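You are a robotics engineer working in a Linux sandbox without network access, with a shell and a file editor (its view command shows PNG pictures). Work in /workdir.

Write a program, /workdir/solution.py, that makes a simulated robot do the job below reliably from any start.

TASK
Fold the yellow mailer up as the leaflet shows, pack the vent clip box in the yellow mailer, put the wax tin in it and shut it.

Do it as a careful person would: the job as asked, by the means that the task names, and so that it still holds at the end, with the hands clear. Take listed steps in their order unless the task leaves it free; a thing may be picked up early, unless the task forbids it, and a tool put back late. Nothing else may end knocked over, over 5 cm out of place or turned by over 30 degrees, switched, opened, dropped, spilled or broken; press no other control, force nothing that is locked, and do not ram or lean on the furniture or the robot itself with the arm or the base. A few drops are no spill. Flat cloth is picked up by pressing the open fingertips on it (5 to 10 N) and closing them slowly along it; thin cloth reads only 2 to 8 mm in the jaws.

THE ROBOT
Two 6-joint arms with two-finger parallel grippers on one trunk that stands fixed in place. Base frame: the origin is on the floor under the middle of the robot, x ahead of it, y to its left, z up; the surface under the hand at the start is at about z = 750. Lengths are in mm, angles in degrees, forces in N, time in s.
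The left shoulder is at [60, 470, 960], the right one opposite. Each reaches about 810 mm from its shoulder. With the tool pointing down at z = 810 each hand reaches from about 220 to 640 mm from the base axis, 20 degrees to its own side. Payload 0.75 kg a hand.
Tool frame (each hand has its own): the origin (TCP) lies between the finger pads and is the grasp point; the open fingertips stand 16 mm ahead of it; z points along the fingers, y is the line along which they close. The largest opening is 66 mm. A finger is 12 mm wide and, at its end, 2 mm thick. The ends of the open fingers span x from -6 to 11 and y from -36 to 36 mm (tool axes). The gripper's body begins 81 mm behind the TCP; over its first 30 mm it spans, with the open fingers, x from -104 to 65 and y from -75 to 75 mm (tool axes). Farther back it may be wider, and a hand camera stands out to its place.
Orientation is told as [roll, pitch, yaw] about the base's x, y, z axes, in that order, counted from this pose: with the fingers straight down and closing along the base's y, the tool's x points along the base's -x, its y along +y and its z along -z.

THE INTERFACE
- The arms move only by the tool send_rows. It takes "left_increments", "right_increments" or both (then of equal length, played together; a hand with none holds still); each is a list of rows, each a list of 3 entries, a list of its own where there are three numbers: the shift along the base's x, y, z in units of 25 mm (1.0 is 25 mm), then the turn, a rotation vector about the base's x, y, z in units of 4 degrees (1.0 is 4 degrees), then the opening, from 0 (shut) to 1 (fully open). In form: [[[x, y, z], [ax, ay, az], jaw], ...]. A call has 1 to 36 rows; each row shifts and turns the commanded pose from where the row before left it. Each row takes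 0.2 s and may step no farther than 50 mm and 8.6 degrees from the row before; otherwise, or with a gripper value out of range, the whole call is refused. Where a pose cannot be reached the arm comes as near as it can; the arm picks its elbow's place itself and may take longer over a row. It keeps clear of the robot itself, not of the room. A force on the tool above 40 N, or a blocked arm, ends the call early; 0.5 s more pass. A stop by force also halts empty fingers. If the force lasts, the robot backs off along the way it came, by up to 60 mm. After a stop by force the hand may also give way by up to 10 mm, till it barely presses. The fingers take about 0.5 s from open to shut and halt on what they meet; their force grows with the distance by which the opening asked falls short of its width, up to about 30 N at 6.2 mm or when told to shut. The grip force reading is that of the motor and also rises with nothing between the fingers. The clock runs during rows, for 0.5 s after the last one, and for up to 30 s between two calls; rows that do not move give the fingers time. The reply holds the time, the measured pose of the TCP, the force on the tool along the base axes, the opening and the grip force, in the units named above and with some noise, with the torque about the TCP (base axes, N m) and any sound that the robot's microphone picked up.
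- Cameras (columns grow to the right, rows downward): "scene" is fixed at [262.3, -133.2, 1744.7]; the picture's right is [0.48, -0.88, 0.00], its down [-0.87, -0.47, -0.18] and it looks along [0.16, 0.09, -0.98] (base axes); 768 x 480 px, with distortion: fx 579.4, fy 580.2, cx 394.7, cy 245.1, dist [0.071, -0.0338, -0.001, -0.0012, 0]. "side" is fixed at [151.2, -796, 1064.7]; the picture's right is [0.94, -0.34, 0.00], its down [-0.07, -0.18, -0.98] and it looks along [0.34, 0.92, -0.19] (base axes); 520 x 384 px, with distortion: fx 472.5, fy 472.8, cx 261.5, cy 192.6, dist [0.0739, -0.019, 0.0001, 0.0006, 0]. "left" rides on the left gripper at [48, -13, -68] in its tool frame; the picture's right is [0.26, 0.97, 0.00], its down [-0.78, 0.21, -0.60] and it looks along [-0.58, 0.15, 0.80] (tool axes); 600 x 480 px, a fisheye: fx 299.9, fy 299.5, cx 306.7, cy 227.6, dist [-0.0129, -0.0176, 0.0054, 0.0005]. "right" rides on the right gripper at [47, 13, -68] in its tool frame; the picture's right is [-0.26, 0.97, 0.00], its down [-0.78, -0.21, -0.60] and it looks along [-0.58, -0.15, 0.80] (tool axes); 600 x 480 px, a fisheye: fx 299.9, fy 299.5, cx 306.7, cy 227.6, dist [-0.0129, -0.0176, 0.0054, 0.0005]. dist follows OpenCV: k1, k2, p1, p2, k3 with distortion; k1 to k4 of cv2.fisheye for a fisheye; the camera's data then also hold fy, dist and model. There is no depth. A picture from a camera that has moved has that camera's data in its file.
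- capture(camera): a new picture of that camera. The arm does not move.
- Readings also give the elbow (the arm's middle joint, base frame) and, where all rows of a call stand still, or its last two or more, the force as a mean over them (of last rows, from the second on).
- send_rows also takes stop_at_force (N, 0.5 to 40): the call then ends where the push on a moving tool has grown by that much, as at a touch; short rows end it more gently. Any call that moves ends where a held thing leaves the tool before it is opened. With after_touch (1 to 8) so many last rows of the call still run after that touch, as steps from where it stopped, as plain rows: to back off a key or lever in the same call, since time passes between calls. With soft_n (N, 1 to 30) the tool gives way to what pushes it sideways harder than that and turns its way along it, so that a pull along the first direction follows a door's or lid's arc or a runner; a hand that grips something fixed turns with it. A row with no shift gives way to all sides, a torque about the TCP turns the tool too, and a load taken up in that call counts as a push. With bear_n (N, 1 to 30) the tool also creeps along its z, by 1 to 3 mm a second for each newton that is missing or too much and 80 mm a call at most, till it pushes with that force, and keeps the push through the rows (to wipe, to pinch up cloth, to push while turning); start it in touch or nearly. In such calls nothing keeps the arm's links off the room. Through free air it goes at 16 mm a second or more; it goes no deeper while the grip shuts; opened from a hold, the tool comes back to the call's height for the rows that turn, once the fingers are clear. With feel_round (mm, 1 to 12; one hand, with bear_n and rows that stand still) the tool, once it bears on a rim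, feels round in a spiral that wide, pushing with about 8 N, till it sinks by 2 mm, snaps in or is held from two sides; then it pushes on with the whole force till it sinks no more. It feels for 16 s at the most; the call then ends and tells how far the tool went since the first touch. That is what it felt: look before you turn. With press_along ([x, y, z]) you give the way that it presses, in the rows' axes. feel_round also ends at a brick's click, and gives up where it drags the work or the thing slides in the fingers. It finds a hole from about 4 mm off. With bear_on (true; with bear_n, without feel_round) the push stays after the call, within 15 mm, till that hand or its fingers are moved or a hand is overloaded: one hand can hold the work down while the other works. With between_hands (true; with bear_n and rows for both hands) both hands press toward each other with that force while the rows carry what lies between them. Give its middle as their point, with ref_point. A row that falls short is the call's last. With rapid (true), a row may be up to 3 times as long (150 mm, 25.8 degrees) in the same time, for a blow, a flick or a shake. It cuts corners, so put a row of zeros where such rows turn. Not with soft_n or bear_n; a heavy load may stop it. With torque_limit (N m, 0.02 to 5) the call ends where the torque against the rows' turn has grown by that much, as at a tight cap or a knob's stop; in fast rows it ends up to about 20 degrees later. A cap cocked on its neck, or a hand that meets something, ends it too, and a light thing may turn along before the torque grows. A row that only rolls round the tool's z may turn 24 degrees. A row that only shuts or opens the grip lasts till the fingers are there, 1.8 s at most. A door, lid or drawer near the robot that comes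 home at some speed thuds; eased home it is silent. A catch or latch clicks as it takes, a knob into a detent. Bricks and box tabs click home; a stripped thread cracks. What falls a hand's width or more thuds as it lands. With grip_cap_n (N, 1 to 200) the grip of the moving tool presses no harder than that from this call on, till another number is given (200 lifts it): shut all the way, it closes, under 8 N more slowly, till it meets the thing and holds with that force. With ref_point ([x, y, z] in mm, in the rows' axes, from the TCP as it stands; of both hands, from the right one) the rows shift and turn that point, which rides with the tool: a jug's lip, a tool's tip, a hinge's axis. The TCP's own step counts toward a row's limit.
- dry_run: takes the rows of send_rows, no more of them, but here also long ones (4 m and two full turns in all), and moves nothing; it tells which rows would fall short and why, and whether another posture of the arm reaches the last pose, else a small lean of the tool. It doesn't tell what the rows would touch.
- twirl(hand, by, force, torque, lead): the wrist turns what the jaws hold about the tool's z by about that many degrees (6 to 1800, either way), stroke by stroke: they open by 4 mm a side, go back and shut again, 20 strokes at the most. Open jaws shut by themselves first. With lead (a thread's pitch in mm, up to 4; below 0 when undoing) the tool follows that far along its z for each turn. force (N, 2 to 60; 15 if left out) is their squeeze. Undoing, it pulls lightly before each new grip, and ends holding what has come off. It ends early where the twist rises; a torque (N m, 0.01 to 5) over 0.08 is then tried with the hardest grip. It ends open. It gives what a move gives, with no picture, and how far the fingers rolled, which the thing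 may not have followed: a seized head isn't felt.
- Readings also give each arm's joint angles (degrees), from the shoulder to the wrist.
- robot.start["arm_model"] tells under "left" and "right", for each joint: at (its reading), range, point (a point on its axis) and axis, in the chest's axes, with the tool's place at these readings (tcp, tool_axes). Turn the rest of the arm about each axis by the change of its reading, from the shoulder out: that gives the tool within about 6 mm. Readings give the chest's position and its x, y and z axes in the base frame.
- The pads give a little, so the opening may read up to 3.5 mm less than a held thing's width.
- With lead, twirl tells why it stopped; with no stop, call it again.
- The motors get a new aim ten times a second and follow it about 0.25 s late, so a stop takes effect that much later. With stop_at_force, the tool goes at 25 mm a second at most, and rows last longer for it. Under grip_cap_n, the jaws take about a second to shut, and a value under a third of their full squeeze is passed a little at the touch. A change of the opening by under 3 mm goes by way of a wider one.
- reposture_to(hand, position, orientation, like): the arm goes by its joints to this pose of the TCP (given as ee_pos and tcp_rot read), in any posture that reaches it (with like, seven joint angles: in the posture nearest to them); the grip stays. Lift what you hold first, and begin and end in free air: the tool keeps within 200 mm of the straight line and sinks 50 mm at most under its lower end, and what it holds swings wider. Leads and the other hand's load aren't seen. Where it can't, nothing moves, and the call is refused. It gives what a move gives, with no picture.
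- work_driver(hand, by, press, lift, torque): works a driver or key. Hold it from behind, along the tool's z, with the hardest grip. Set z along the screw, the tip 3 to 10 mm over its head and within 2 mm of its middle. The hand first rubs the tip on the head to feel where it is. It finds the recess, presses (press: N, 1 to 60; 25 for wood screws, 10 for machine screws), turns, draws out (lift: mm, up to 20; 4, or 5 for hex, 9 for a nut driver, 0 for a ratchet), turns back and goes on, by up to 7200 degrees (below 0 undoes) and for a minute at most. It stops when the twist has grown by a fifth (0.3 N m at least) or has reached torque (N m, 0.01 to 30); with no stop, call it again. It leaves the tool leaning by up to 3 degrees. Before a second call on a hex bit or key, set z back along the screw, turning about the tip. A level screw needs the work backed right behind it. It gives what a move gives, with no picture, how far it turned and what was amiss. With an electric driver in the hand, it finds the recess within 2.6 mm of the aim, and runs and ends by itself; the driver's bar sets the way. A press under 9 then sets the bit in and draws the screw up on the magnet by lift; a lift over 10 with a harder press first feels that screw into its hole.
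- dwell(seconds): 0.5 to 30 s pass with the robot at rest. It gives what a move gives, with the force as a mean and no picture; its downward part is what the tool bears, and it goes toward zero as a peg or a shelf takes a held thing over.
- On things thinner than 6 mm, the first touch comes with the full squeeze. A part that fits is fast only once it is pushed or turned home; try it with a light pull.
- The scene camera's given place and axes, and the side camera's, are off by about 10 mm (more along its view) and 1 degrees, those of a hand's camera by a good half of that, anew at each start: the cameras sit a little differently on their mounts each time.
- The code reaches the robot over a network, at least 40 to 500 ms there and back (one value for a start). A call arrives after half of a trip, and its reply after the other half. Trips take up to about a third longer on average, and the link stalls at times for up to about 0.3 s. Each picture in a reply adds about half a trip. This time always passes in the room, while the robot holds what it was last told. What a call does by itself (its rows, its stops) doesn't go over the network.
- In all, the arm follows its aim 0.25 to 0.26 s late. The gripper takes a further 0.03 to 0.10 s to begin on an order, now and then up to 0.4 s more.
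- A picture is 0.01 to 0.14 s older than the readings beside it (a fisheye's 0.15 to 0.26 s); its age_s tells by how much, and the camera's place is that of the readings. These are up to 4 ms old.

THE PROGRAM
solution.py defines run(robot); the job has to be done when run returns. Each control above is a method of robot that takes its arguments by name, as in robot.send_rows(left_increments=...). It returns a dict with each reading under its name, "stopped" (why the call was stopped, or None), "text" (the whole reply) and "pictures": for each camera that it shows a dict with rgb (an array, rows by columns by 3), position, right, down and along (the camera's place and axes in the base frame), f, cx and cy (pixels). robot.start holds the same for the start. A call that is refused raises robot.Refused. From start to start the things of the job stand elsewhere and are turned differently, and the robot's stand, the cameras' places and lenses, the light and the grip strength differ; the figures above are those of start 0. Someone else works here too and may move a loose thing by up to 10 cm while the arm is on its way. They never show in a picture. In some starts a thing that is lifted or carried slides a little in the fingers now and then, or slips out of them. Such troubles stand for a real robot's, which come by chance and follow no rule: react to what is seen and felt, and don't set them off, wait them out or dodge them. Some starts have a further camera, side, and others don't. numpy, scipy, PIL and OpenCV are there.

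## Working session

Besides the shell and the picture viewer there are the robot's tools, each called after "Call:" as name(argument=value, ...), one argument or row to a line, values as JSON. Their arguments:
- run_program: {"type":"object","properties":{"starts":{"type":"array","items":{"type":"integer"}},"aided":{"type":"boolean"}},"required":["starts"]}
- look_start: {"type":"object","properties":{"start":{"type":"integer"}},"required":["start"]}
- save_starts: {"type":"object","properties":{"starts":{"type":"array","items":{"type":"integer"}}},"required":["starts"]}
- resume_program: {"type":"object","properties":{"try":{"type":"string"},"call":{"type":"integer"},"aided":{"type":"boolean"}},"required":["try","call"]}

Start 0 reads:
time: 0.0
left_ee_pos: [273.8, 91.6, 1072.0]
left_tcp_rot: [0.9, 0.5, -0.1]
left_ft_force: [0.4, -0.5, -0.2]
left_wrist_torque: [-0.03, -0.01, 0.01]
left_width: 65.8
left_grasp_force: 0.1
left_joint angles: [60.5, 16.2, 0.0, 66.1, 0.0, 98.7, 60.3]
left_elbow: [127.3, 347.5, 1232.5]
right_ee_pos: [268.7, -104.1, 1073.3]
right_tcp_rot: [-0.7, 0.5, 0.3]
right_ft_force: [0.7, 0.7, 0.1]
right_wrist_torque: [0.0, -0.02, -0.01]
right_width: 65.8
right_grasp_force: 0.0
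right_joint angles: [60.2, 13.1, 0.0, 70.4, 0.2, 97.4, 59.9]
right_elbow: [123.8, -361.9, 1240.4]
chest position: [-0.0, -0.1, 960.0]
chest axes: [[1.0, 0.0, 0.0], [0.0, 1.0, 0.0], [0.0, 0.0, 1.0]]
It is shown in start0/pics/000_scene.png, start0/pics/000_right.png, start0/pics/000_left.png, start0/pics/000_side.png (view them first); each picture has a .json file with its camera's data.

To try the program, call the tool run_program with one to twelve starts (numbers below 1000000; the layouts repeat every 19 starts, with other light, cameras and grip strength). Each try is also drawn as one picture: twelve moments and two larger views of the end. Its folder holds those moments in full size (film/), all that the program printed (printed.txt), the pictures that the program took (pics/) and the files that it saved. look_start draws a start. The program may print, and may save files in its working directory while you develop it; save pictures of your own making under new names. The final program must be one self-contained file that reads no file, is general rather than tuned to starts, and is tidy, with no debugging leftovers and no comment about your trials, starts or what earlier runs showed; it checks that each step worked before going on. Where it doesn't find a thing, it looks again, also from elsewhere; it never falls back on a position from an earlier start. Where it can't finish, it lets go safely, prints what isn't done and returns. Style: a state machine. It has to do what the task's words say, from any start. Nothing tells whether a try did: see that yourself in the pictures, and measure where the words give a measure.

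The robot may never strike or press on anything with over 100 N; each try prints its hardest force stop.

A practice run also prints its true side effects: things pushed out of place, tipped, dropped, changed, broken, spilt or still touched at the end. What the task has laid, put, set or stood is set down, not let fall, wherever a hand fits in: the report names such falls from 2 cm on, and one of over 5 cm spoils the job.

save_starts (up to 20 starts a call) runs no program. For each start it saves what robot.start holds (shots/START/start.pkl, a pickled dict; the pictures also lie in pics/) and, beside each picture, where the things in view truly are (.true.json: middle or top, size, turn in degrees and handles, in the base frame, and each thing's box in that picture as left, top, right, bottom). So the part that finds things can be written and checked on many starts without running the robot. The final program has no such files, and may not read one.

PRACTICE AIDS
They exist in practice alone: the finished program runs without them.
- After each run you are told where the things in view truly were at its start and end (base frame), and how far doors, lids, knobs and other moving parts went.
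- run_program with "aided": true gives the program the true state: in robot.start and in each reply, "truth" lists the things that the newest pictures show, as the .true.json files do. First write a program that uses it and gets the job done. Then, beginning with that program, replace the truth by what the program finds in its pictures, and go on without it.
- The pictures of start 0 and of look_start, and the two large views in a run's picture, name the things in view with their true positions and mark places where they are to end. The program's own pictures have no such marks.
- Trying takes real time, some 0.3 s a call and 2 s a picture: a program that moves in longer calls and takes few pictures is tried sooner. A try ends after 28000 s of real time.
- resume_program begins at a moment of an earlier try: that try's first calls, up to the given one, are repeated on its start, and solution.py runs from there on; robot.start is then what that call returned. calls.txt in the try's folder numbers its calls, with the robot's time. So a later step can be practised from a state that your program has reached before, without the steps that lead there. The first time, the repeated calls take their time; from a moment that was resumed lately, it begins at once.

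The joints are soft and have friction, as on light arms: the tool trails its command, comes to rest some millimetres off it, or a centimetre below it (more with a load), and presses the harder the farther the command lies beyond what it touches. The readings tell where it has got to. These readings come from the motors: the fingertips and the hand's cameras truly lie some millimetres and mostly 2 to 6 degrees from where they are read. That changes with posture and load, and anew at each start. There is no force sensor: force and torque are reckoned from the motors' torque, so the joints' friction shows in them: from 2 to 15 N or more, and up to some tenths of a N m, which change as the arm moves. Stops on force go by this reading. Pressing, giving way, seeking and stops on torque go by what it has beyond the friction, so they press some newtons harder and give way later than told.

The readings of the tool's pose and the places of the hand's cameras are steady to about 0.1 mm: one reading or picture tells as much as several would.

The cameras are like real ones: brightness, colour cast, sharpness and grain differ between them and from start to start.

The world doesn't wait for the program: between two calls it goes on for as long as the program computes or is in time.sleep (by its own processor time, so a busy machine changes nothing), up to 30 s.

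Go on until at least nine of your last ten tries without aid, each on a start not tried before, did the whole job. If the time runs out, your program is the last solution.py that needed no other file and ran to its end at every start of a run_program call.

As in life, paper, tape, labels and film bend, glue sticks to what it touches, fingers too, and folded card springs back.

```bash
cd /workdir; ls -laR . | head -60; cat start0/pics/*.json
```

```text
.:
total 16
drwxr-xr-x  4 agent agent 4096 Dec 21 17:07 .
drwxr-xr-x 22 root  root  4096 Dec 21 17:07 ..
drwxr-xr-x  2 agent agent 4096 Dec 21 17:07 pics
drwxr-xr-x  3 agent agent 4096 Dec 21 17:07 start0

./pics:
total 8
drwxr-xr-x 2 agent agent 4096 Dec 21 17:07 .
drwxr-xr-x 4 agent agent 4096 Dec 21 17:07 ..

./start0:
total 12
drwxr-xr-x 3 agent agent 4096 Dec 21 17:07 .
drwxr-xr-x 4 agent agent 4096 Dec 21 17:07 ..
drwxr-xr-x 2 agent agent 4096 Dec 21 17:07 pics

./start0/pics:
total 1580
drwxr-xr-x 2 agent agent   4096 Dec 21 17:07 .
drwxr-xr-x 3 agent agent   4096 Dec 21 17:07 ..
-rw-r--r-- 1 agent agent    271 Jan  1  1970 000_left.json
-rw-r--r-- 1 agent agent 371319 Jan  1  1970 000_left.png
-rw-r--r-- 1 agent agent    275 Jan  1  1970 000_right.json
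-rw-r--r-- 1 agent agent 397208 Jan  1  1970 000_right.png
-rw-r--r-- 1 agent agent    275 Jan  1  1970 000_scene.json
-rw-r--r-- 1 agent agent 520739 Jan  1  1970 000_scene.png
-rw-r--r-- 1 agent agent    274 Jan  1  1970 000_side.json
-rw-r--r-- 1 agent agent 297628 Jan  1  1970 000_side.png
{"position": [227.7, 78.6, 1140.4], "right": [-0.2545, 0.9669, 0.0164], "down": [0.7818, 0.1956, 0.5921], "along": [0.5692, 0.1635, -0.8057], "f": 299.9, "cx": 306.7, "cy": 227.6, "fy": 299.5, "dist": [-0.0129, -0.0176, 0.0054, 0.0005], "model": "fisheye", "age_s": 0.21}{"position": [221.9, -91.0, 1141.8], "right": [0.2509, 0.9679, -0.0148], "down": [0.7829, -0.1939, 0.5912], "along": [0.5694, -0.1599, -0.8064], "f": 299.9, "cx": 306.7, "cy": 227.6, "fy": 299.5, "dist": [-0.0129, -0.0176, 0.0054, 0.0005], "model": "fisheye", "age_s": 0.168}{"position": [262.3, -133.2, 1744.7], "right": [0.4758, -0.8795, 0.0], "down": [-0.8651, -0.4681, -0.1801], "along": [0.1584, 0.0857, -0.9836], "f": 579.4, "cx": 394.7, "cy": 245.1, "fy": 580.2, "dist": [0.071, -0.0338, -0.001, -0.0012, 0], "model": "radial", "age_s": 0.096}{"position": [151.2, -796.0, 1064.7], "right": [0.9398, -0.3416, 0.0], "down": [-0.0659, -0.1813, -0.9812], "along": [0.3352, 0.9222, -0.1929], "f": 472.5, "cx": 261.5, "cy": 192.6, "fy": 472.8, "dist": [0.0739, -0.019, 0.0001, 0.0006, 0], "model": "radial", "age_s": 0.082}
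```

View /workdir/start0/pics/000_scene.png

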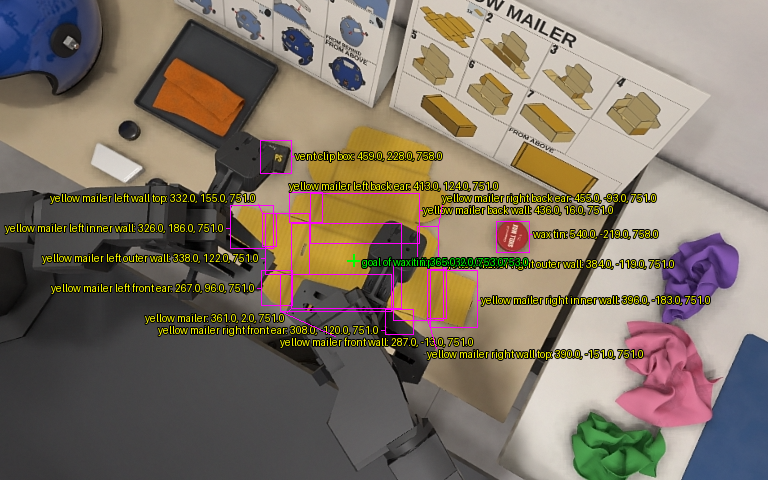

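View /workdir/start0/pics/000_right.png

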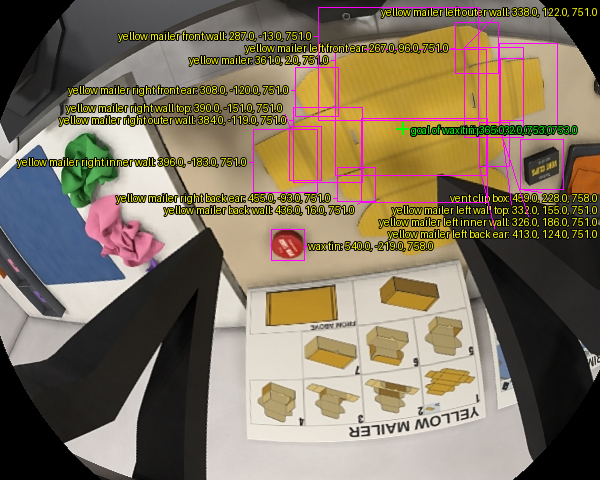

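View /workdir/start0/pics/000_left.png

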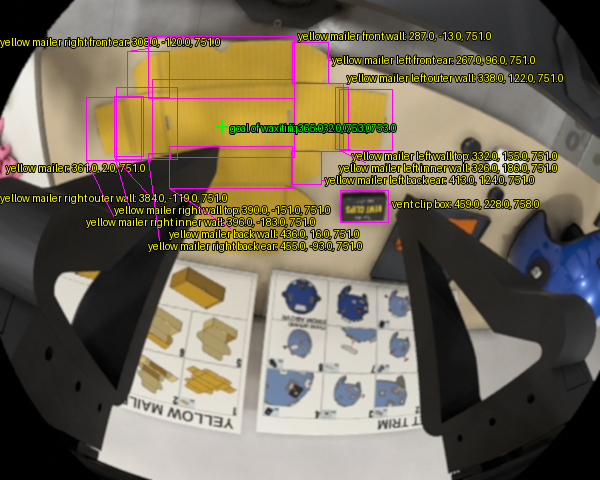

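View /workdir/start0/pics/000_side.png

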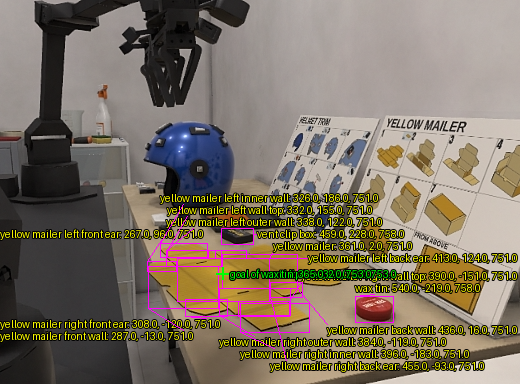

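Call:
save_starts(
  starts=[0,1,2,3,4,5,6,7,8,9,10,11,12,13,14,15,16,17,18],
)

```text
shots/0: start.pkl, pics/000_scene.true.json, pics/000_right.true.json, pics/000_left.true.json, pics/000_side.true.json
shots/1: start.pkl, pics/000_scene.true.json, pics/000_right.true.json, pics/000_left.true.json, pics/000_side.true.json
shots/2: start.pkl, pics/000_scene.true.json, pics/000_right.true.json, pics/000_left.true.json, pics/000_side.true.json
shots/3: start.pkl, pics/000_scene.true.json, pics/000_right.true.json, pics/000_left.true.json, pics/000_side.true.json
shots/4: start.pkl, pics/000_scene.true.json, pics/000_right.true.json, pics/000_left.true.json, pics/000_side.true.json
shots/5: start.pkl, pics/000_scene.true.json, pics/000_right.true.json, pics/000_left.true.json, pics/000_side.true.json
shots/6: start.pkl, pics/000_scene.true.json, pics/000_right.true.json, pics/000_left.true.json, pics/000_side.true.json
shots/7: start.pkl, pics/000_scene.true.json, pics/000_right.true.json, pics/000_left.true.json, pics/000_side.true.json
shots/8: start.pkl, pics/000_scene.true.json, pics/000_right.true.json, pics/000_left.true.json, pics/000_side.true.json
shots/9: start.pkl, pics/000_scene.true.json, pics/000_right.true.json, pics/000_left.true.json, pics/000_side.true.json
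shots/10: start.pkl, pics/000_scene.true.json, pics/000_right.true.json, pics/000_left.true.json, pics/000_side.true.json
shots/11: start.pkl, pics/000_scene.true.json, pics/000_right.true.json, pics/000_left.true.json, pics/000_side.true.json
shots/12: start.pkl, pics/000_scene.true.json, pics/000_right.true.json, pics/000_left.true.json, pics/000_side.true.json
shots/13: start.pkl, pics/000_scene.true.json, pics/000_right.true.json, pics/000_left.true.json, pics/000_side.true.json
shots/14: start.pkl, pics/000_scene.true.json, pics/000_right.true.json, pics/000_left.true.json, pics/000_side.true.json
shots/15: start.pkl, pics/000_scene.true.json, pics/000_right.true.json, pics/000_left.true.json, pics/000_side.true.json
shots/16: start.pkl, pics/000_scene.true.json, pics/000_right.true.json, pics/000_left.true.json, pics/000_side.true.json
shots/17: start.pkl, pics/000_scene.true.json, pics/000_right.true.json, pics/000_left.true.json, pics/000_side.true.json
shots/18: start.pkl, pics/000_scene.true.json, pics/000_right.true.json, pics/000_left.true.json, pics/000_side.true.json
```

```bash
cd /workdir; ls -R shots | head -40; cat shots/0/pics/*scene*.true.json; nproc; free -g; python3 -c "import cv2,scipy,numpy;print(cv2.__version__,scipy.__version__,numpy.__version__)"; pip list 2>/dev/null
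```

```text
shots:
0
1
10
11
12
13
14
15
16
17
18
2
3
4
5
6
7
8
9

shots/0:
pics
start.pkl

shots/0/pics:
000_left.json
000_left.png
000_left.true.json
000_right.json
000_right.png
000_right.true.json
000_scene.json
000_scene.png
000_scene.true.json
000_side.json
000_side.png
000_side.true.json

shots/1:
{"time_s": 0.0, "things": [{"name": "yellow mailer", "centre": [361.0, 2.0, 751.0], "size": [186.0, 93.0, 3.0], "yaw": -79.0, "tilt": 0, "foot_top_z": [750.0, 753.0], "box": [291, 223, 401, 308]}, {"name": "vent clip box", "centre": [459.0, 228.0, 758.0], "size": [70.0, 46.0, 17.0], "yaw": -75.0, "tilt": 0, "foot_top_z": [750.0, 767.0], "box": [260, 140, 291, 173]}, {"name": "yellow mailer inside", "top": [365.0, 2.0, 753.0], "size": [142.0, 66.0], "yaw": -79.0}, {"name": "wax tin", "centre": [540.0, -219.0, 758.0], "size": [54.0, 54.0, 17.0], "yaw": 13.0, "tilt": 0, "foot_top_z": [750.0, 767.0], "box": [496, 221, 529, 252]}, {"name": "yellow mailer left front ear", "centre": [267.0, 96.0, 751.0], "handles": [[268.0, 111.0, 751.0]], "moves": "turns", "axis": [0.98, 0.19, 0.0], "pivot": [269.0, 76.0, 751.0], "now": -0.0, "shut_open": [90.0, 0.0], "box": [261, 270, 292, 305]}, {"name": "yellow mailer right front ear", "centre": [308.0, -120.0, 751.0], "handles": [[315.0, -134.0, 751.0]], "moves": "turns", "axis": [-0.98, -0.19, 0.0], "pivot": [302.0, -101.0, 751.0], "now": -0.0, "shut_open": [90.0, 0.0], "box": [385, 309, 413, 334]}, {"name": "yellow mailer left outer wall", "centre": [338.0, 122.0, 751.0], "moves": "turns", "axis": [0.98, 0.19, 0.0], "pivot": [343.0, 93.0, 751.0], "now": -0.0, "shut_open": [90.0, 0.0], "box": [265, 213, 309, 274]}, {"name": "yellow mailer left wall top", "centre": [332.0, 155.0, 751.0], "moves": "turns", "axis": [0.98, 0.19, 0.0], "pivot":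 [332.0, 151.0, 751.0], "now": -0.0, "shut_open": [90.0, 0.0], "box": [262, 213, 276, 246]}, {"name": "yellow mailer front wall", "centre": [287.0, -13.0, 751.0], "moves": "turns", "axis": [-0.19, 0.98, 0.0], "pivot": [315.0, -7.0, 751.0], "now": 0.0, "shut_open": [90.0, 0.0], "box": [280, 274, 391, 311]}, {"name": "yellow mailer left inner wall", "centre": [326.0, 186.0, 751.0], "handles": [[322.0, 207.0, 751.0]], "moves": "turns", "axis": [0.98, 0.19, 0.0], "pivot": [331.0, 158.0, 751.0], "now": -0.0, "shut_open": [90.0, 0.0], "box": [230, 205, 273, 248]}, {"name": "yellow mailer right outer wall", "centre": [384.0, -119.0, 751.0], "moves": "turns", "axis": [-0.98, -0.19, 0.0], "pivot": [378.0, -90.0, 751.0], "now": -0.0, "shut_open": [90.0, 0.0], "box": [393, 260, 443, 320]}, {"name": "yellow mailer right wall top", "centre": [390.0, -151.0, 751.0], "moves": "turns", "axis": [-0.98, -0.19, 0.0], "pivot": [389.0, -148.0, 751.0], "now": -0.0, "shut_open": [90.0, 0.0], "box": [427, 269, 446, 318]}, {"name": "yellow mailer left back ear", "centre": [413.0, 124.0, 751.0], "handles": [[407.0, 137.0, 751.0]], "moves": "turns", "axis": [0.98, 0.19, 0.0], "pivot": [420.0, 104.0, 751.0], "now": 0.0, "shut_open": [90.0, 0.0], "box": [289, 192, 322, 222]}, {"name": "yellow mailer right inner wall", "centre": [396.0, -183.0, 751.0], "handles": [[400.0, -204.0, 751.0]], "moves": "turns", "axis": [-0.98, -0.19, 0.0], "pivot": [391.0, -155.0, 751.0], "now": -0.0, "shut_open": [90.0, 0.0], "box": [430, 270, 477, 327]}, {"name": "yellow mailer back wall", "centre": [436.0, 16.0, 751.0], "moves": "turns", "axis": [0.19, -0.98, 0.0], "pivot": [407.0, 10.0, 751.0], "now": -0.0, "shut_open": [90.0, 0.0], "box": [310, 193, 419, 243]}, {"name": "yellow mailer right back ear", "centre": [455.0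, -93.0, 751.0], "handles": [[454.0, -107.0, 751.0]], "moves": "turns", "axis": [-0.98, -0.19, 0.0], "pivot": [453.0, -72.0, 751.0], "now": 0.0, "shut_open": [90.0, 0.0], "box": [417, 226, 438, 261]}]}2
               total        used        free      shared  buff/cache   available
Mem:               3           0           3           0           0           3
Swap:              0           0           0
4.12.0 1.16.1 2.3.5
```

```bash
cd /workdir; cat > show.py <<'E'
import json,glob,pickle,sys
for s in range(19):
    d={}
    for f in glob.glob(f'shots/{s}/pics/*.true.json'):
        for t in json.load(open(f))['things']: d[t['name']]=t
    print(s,[f.split('_')[-1][:-4] for f in glob.glob(f'shots/{s}/pics/*.png')])
    for k,t in d.items():
        if 'size' in t: print('   ',k,t.get('centre',t.get('top')),t['size'],t['yaw'])
    if s==0 or len(d)!=16: print(list(d))
E
python3 show.py; python3 -c "
import pickle
s=pickle.load(open('shots/0/start.pkl','rb'))
for k,v in s.items():
    if k=='pictures':
        for c,p in v.items(): print(c,{a:(b if a!='rgb' else b.shape) for a,b in p.items()})
    else: print(k,repr(v))
"
```

```text
0 ['scene', 'left', 'right', 'side']
    yellow mailer [361.0, 2.0, 751.0] [186.0, 93.0, 3.0] -79.0
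    vent clip box [459.0, 228.0, 758.0] [70.0, 46.0, 17.0] -75.0
    yellow mailer inside [365.0, 2.0, 753.0] [142.0, 66.0] -79.0
    wax tin [540.0, -219.0, 758.0] [54.0, 54.0, 17.0] 13.0
['yellow mailer', 'vent clip box', 'yellow mailer inside', 'wax tin', 'yellow mailer left front ear', 'yellow mailer right front ear', 'yellow mailer left outer wall', 'yellow mailer left wall top', 'yellow mailer front wall', 'yellow mailer left inner wall', 'yellow mailer right outer wall', 'yellow mailer right wall top', 'yellow mailer left back ear', 'yellow mailer right inner wall', 'yellow mailer back wall', 'yellow mailer right back ear']
1 ['scene', 'left', 'right', 'side']
    yellow mailer [353.0, 0.0, 751.0] [186.0, 93.0, 3.0] -69.0
    vent clip box [478.0, 285.0, 758.0] [70.0, 46.0, 17.0] -34.0
    yellow mailer inside [357.0, 1.0, 753.0] [142.0, 66.0] -69.0
    wax tin [531.0, -134.0, 758.0] [54.0, 54.0, 17.0] -68.0
2 ['scene', 'left', 'right', 'side']
    yellow mailer [349.0, 65.0, 751.0] [186.0, 93.0, 3.0] -106.0
    vent clip box [538.0, 235.0, 758.0] [70.0, 46.0, 17.0] 8.0
    yellow mailer inside [353.0, 64.0, 753.0] [142.0, 66.0] -106.0
    wax tin [555.0, -213.0, 758.0] [54.0, 54.0, 17.0] -40.0
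    pivot cap [315.0, 465.0, 756.0] [34.0, 34.0, 13.0] -90.0
3 ['scene', 'left', 'right', 'side']
    yellow mailer [349.0, 2.0, 751.0] [186.0, 93.0, 3.0] -70.0
    vent clip box [565.0, 209.0, 758.0] [70.0, 46.0, 17.0] 127.0
    yellow mailer inside [353.0, 4.0, 753.0] [142.0, 66.0] -70.0
    wax tin [460.0, -253.0, 758.0] [54.0, 54.0, 17.0] 92.0
    blue helmet [446.0, 690.0, 879.0] [298.0, 283.0, 259.0] -90.0
    pivot cap [380.0, 465.0, 756.0] [34.0, 34.0, 13.0] -90.0
    spoiler [315.0, 450.0, 758.0] [95.0, 39.0, 16.0] -90.0
4 ['scene', 'left', 'right', 'side']
    yellow mailer [378.0, 115.0, 751.0] [186.0, 93.0, 3.0] -75.0
    vent clip box [420.0, 338.0, 758.0] [70.0, 46.0, 17.0] 91.0
    yellow mailer inside [382.0, 116.0, 753.0] [142.0, 66.0] -75.0
    wax tin [339.0, -185.0, 758.0] [54.0, 54.0, 17.0] 13.0
5 ['scene', 'left', 'right', 'side']
    yellow mailer [381.0, 16.0, 751.0] [186.0, 93.0, 3.0] -115.0
    vent clip box [557.0, 190.0, 758.0] [70.0, 46.0, 17.0] -39.0
    yellow mailer inside [385.0, 14.0, 753.0] [142.0, 66.0] -115.0
    wax tin [381.0, -228.0, 758.0] [54.0, 54.0, 17.0] -19.0
    pivot cap [315.0, 365.0, 756.0] [34.0, 34.0, 13.0] -90.0
6 ['scene', 'left', 'right', 'side']
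    yellow mailer [349.0, -67.0, 751.0] [186.0, 93.0, 3.0] -95.0
    vent clip box [488.0, 117.0, 758.0] [70.0, 46.0, 17.0] 87.0
    yellow mailer inside [353.0, -68.0, 753.0] [142.0, 66.0] -95.0
    wax tin [562.0, -269.0, 758.0] [54.0, 54.0, 17.0] 27.0
7 ['scene', 'left', 'right', 'side']
    yellow mailer [380.0, 99.0, 751.0] [186.0, 93.0, 3.0] -89.0
    vent clip box [533.0, 333.0, 758.0] [70.0, 46.0, 17.0] 135.0
    yellow mailer inside [384.0, 99.0, 753.0] [142.0, 66.0] -89.0
    wax tin [551.0, -179.0, 758.0] [54.0, 54.0, 17.0] 128.0
    pivot cap [315.0, 465.0, 756.0] [34.0, 34.0, 13.0] -90.0
8 ['scene', 'left', 'right', 'side']
    yellow mailer [357.0, -109.0, 751.0] [186.0, 93.0, 3.0] -96.0
    vent clip box [462.0, 168.0, 758.0] [70.0, 46.0, 17.0] -141.0
    yellow mailer inside [361.0, -109.0, 753.0] [142.0, 66.0] -96.0
    wax tin [591.0, -323.0, 758.0] [54.0, 54.0, 17.0] -115.0
9 ['scene', 'left', 'right', 'side']
    yellow mailer [367.0, -27.0, 751.0] [186.0, 93.0, 3.0] -109.0
    vent clip box [343.0, 211.0, 758.0] [70.0, 46.0, 17.0] 36.0
    yellow mailer inside [371.0, -29.0, 753.0] [142.0, 66.0] -109.0
    wax tin [520.0, -273.0, 758.0] [54.0, 54.0, 17.0] 160.0
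10 ['scene', 'left', 'right', 'side']
    yellow mailer [380.0, 55.0, 751.0] [186.0, 93.0, 3.0] -110.0
    vent clip box [549.0, 220.0, 758.0] [70.0, 46.0, 17.0] 121.0
    yellow mailer inside [383.0, 54.0, 753.0] [142.0, 66.0] -110.0
    wax tin [579.0, -158.0, 758.0] [54.0, 54.0, 17.0] -117.0
11 ['scene', 'left', 'right', 'side']
    yellow mailer [351.0, -79.0, 751.0] [186.0, 93.0, 3.0] -87.0
    vent clip box [490.0, 161.0, 758.0] [70.0, 46.0, 17.0] -86.0
    yellow mailer inside [355.0, -79.0, 753.0] [142.0, 66.0] -87.0
    wax tin [498.0, -309.0, 758.0] [54.0, 54.0, 17.0] -136.0
12 ['scene', 'left', 'right', 'side']
    yellow mailer [370.0, 75.0, 751.0] [186.0, 93.0, 3.0] -84.0
    vent clip box [506.0, 272.0, 758.0] [70.0, 46.0, 17.0] -175.0
    yellow mailer inside [374.0, 75.0, 753.0] [142.0, 66.0] -84.0
    wax tin [426.0, -203.0, 758.0] [54.0, 54.0, 17.0] -65.0
    pivot cap [315.0, 415.0, 756.0] [34.0, 34.0, 13.0] -90.0
13 ['scene', 'left', 'right', 'side']
    yellow mailer [400.0, 25.0, 751.0] [186.0, 93.0, 3.0] -91.0
    vent clip box [561.0, 213.0, 758.0] [70.0, 46.0, 17.0] -38.0
    yellow mailer inside [404.0, 25.0, 753.0] [142.0, 66.0] -91.0
    wax tin [479.0, -226.0, 758.0] [54.0, 54.0, 17.0] 122.0
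    pivot cap [315.0, 415.0, 756.0] [34.0, 34.0, 13.0] -90.0
14 ['scene', 'left', 'right', 'side']
    yellow mailer [370.0, 50.0, 751.0] [186.0, 93.0, 3.0] -90.0
    vent clip box [470.0, 282.0, 758.0] [70.0, 46.0, 17.0] 16.0
    yellow mailer inside [374.0, 50.0, 753.0] [142.0, 66.0] -90.0
    wax tin [354.0, -222.0, 758.0] [54.0, 54.0, 17.0] -72.0
    pivot cap [315.0, 415.0, 756.0] [34.0, 34.0, 13.0] -90.0
15 ['scene', 'left', 'right', 'side']
    yellow mailer [367.0, 131.0, 751.0] [186.0, 93.0, 3.0] -81.0
    vent clip box [499.0, 334.0, 758.0] [70.0, 46.0, 17.0] -18.0
    yellow mailer inside [371.0, 132.0, 753.0] [142.0, 66.0] -81.0
    wax tin [495.0, -61.0, 758.0] [54.0, 54.0, 17.0] 146.0
    pivot cap [315.0, 465.0, 756.0] [34.0, 34.0, 13.0] -90.0
16 ['scene', 'left', 'right', 'side']
    yellow mailer [350.0, -22.0, 751.0] [186.0, 93.0, 3.0] -76.0
    vent clip box [556.0, 219.0, 758.0] [70.0, 46.0, 17.0] 84.0
    yellow mailer inside [354.0, -21.0, 753.0] [142.0, 66.0] -76.0
    wax tin [466.0, -286.0, 758.0] [54.0, 54.0, 17.0] 36.0
    blue helmet [446.0, 690.0, 879.0] [298.0, 283.0, 259.0] -90.0
17 ['scene', 'left', 'right', 'side']
    yellow mailer [368.0, -58.0, 751.0] [186.0, 93.0, 3.0] -99.0
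    vent clip box [560.0, 216.0, 758.0] [70.0, 46.0, 17.0] 115.0
    yellow mailer inside [372.0, -58.0, 753.0] [142.0, 66.0] -99.0
    wax tin [577.0, -282.0, 758.0] [54.0, 54.0, 17.0] -51.0
18 ['scene', 'left', 'right', 'side']
    yellow mailer [348.0, -52.0, 751.0] [186.0, 93.0, 3.0] -100.0
    vent clip box [485.0, 141.0, 758.0] [70.0, 46.0, 17.0] -14.0
    yellow mailer inside [352.0, -53.0, 753.0] [142.0, 66.0] -100.0
    wax tin [407.0, -275.0, 758.0] [54.0, 54.0, 17.0] 179.0
    mailer leaflet [715.0, -171.0, 893.0] [420.0, 145.0, 287.0] -92.0
stopped None
text 'time: 0.0\nleft_ee_pos: [273.8, 91.6, 1072.0]\nleft_tcp_rot: [0.9, 0.5, -0.1]\nleft_ft_force: [0.4, -0.5, -0.2]\nleft_wrist_torque: [-0.03, -0.01, 0.01]\nleft_width: 65.8\nleft_grasp_force: 0.1\nleft_joint angles: [60.5, 16.2, 0.0, 66.1, 0.0, 98.7, 60.3]\nleft_elbow: [127.3, 347.5, 1232.5]\nright_ee_pos: [268.7, -104.1, 1073.3]\nright_tcp_rot: [-0.7, 0.5, 0.3]\nright_ft_force: [0.7, 0.7, 0.1]\nright_wrist_torque: [0.0, -0.02, -0.01]\nright_width: 65.8\nright_grasp_force: 0.0\nright_joint angles: [60.2, 13.1, 0.0, 70.4, 0.2, 97.4, 59.9]\nright_elbow: [123.8, -361.9, 1240.4]\nchest position: [-0.0, -0.1, 960.0]\nchest axes: [[1.0, 0.0, 0.0], [0.0, 1.0, 0.0], [0.0, 0.0, 1.0]]'
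time 0.0
left_ee_pos [273.8, 91.6, 1072.0]
left_tcp_rot [0.9, 0.5, -0.1]
left_ft_force [0.4, -0.5, -0.2]
left_wrist_torque [-0.03, -0.01, 0.01]
left_width 65.8
left_grasp_force 0.1
left_joint angles [60.5, 16.2, 0.0, 66.1, 0.0, 98.7, 60.3]
left_elbow [127.3, 347.5, 1232.5]
right_ee_pos [268.7, -104.1, 1073.3]
right_tcp_rot [-0.7, 0.5, 0.3]
right_ft_force [0.7, 0.7, 0.1]
right_wrist_torque [0.0, -0.02, -0.01]
right_width 65.8
right_grasp_force 0.0
right_joint angles [60.2, 13.1, 0.0, 70.4, 0.2, 97.4, 59.9]
right_elbow [123.8, -361.9, 1240.4]
chest position [-0.0, -0.1, 960.0]
chest axes [[1.0, 0.0, 0.0], [0.0, 1.0, 0.0], [0.0, 0.0, 1.0]]
scene {'position': array([ 262.3, -133.2, 1744.7]), 'right': array([ 0.4758, -0.8795,  0.    ]), 'down': array([-0.8651, -0.4681, -0.1801]), 'along': array([ 0.1584,  0.0857, -0.9836]), 'f': 579.4, 'cx': 394.7, 'cy': 245.1, 'fy': 580.2, 'dist': array([ 0.071 , -0.0338, -0.001 , -0.0012,  0.    ]), 'model': 'radial', 'age_s': 0.096, 'rgb': (480, 768, 3)}
right {'position': array([ 221.9,  -91. , 1141.8]), 'right': array([ 0.2509,  0.9679, -0.0148]), 'down': array([ 0.7829, -0.1939,  0.5912]), 'along': array([ 0.5694, -0.1599, -0.8064]), 'f': 299.9, 'cx': 306.7, 'cy': 227.6, 'fy': 299.5, 'dist': array([-0.0129, -0.0176,  0.0054,  0.0005]), 'model': 'fisheye', 'age_s': 0.168, 'rgb': (480, 600, 3)}
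left {'position': array([ 227.7,   78.6, 1140.4]), 'right': array([-0.2545,  0.9669,  0.0164]), 'down': array([0.7818, 0.1956, 0.5921]), 'along': array([ 0.5692,  0.1635, -0.8057]), 'f': 299.9, 'cx': 306.7, 'cy': 227.6, 'fy': 299.5, 'dist': array([-0.0129, -0.0176,  0.0054,  0.0005]), 'model': 'fisheye', 'age_s': 0.21, 'rgb': (480, 600, 3)}
side {'position': array([ 151.2, -796. , 1064.7]), 'right': array([ 0.9398, -0.3416,  0.    ]), 'down': array([-0.0659, -0.1813, -0.9812]), 'along': array([ 0.3352,  0.9222, -0.1929]), 'f': 472.5, 'cx': 261.5, 'cy': 192.6, 'fy': 472.8, 'dist': array([ 0.0739, -0.019 ,  0.0001,  0.0006,  0.    ]), 'model': 'radial', 'age_s': 0.082, 'rgb': (384, 520, 3)}
arm_model {'left': {'at': [60.49, 16.21, 0.0, 66.06, 0.03, 98.75, 60.34], 'range': [[-175.0, 175.0], [-104.0, 70.0], [0.0, 0.0], [2.0, 178.0], [-175.0, 175.0], [-105.0, 126.0], [-175.0, 175.0]], 'point': [[60.0, 470.0, -48.0], [60.0, 470.0, 0.0], [60.0, 470.0, 0.0], [129.4, 347.4, 271.4], [227.1, 174.9, 298.3], [275.9, 88.7, 311.8], [274.9, 90.2, 207.1]], 'axis': [[0.0, 0.0, -1.0], [0.8702, 0.4926, 0.0], [0.0, 0.0, 0.0], [0.8702, 0.4926, 0.0], [-0.4882, 0.8623, -0.1345], [0.8703, 0.4926, -0.0005], [0.0092, -0.0152, 0.9998]], 'slides': [False, False, False, False, False, False, False], 'tcp': [274.1, 91.7, 112.1], 'tool_axes': [[-1.0, 0.0018, 0.0085], [0.002, 0.9999, 0.0152], [-0.0084, 0.0152, -0.9998]]}, 'right': {'at': [60.24, 13.1, 0.0, 70.39, 0.18, 97.39, 59.93], 'range': [[-175.0, 175.0], [-104.0, 70.0], [0.0, 0.0], [2.0, 178.0], [-175.0, 175.0], [-105.0, 126.0], [-175.0, 175.0]], 'point': [[60.0, -470.0, -48.1], [60.0, -470.0, 0.0], [60.0, -470.0, 0.0], [122.5, -360.6, 278.7], [221.2, -188.1, 301.4], [270.5, -101.8, 312.7], [269.4, -103.1, 208.0]], 'axis': [[0.0, 0.0, 1.0], [-0.8681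, 0.4963, 0.0], [0.0, 0.0, 0.0], [-0.8681, 0.4963, 0.0], [0.4931, 0.8625, 0.1133], [-0.8683, 0.496, 0.0031], [-0.0103, -0.0118, -0.9999]], 'slides': [False, False, False, False, False, False, False], 'tcp': [268.5, -104.2, 113.0], 'tool_axes': [[-0.9999, -0.005, 0.0095], [-0.0052, 0.9999, -0.0118], [-0.0095, -0.0118, -0.9999]]}}
```

```bash
cd /workdir; python3 -c "
import cv2,numpy as np
for part,rng in enumerate([range(0,6),range(6,12),range(12,19)]):
    ims=[cv2.imread(f'shots/{s}/pics/000_scene.png') for s in rng]
    for s,i in zip(rng,ims): cv2.putText(i,str(s),(10,30),0,1,(0,0,255),2)
    while len(ims)%2: ims.append(ims[0]*0)
    cv2.imwrite(f'pics/scenes{part}.png',np.vstack([np.hstack(ims[i:i+2]) for i in range(0,len(ims),2)]))
"
```

```text
(no output)
```

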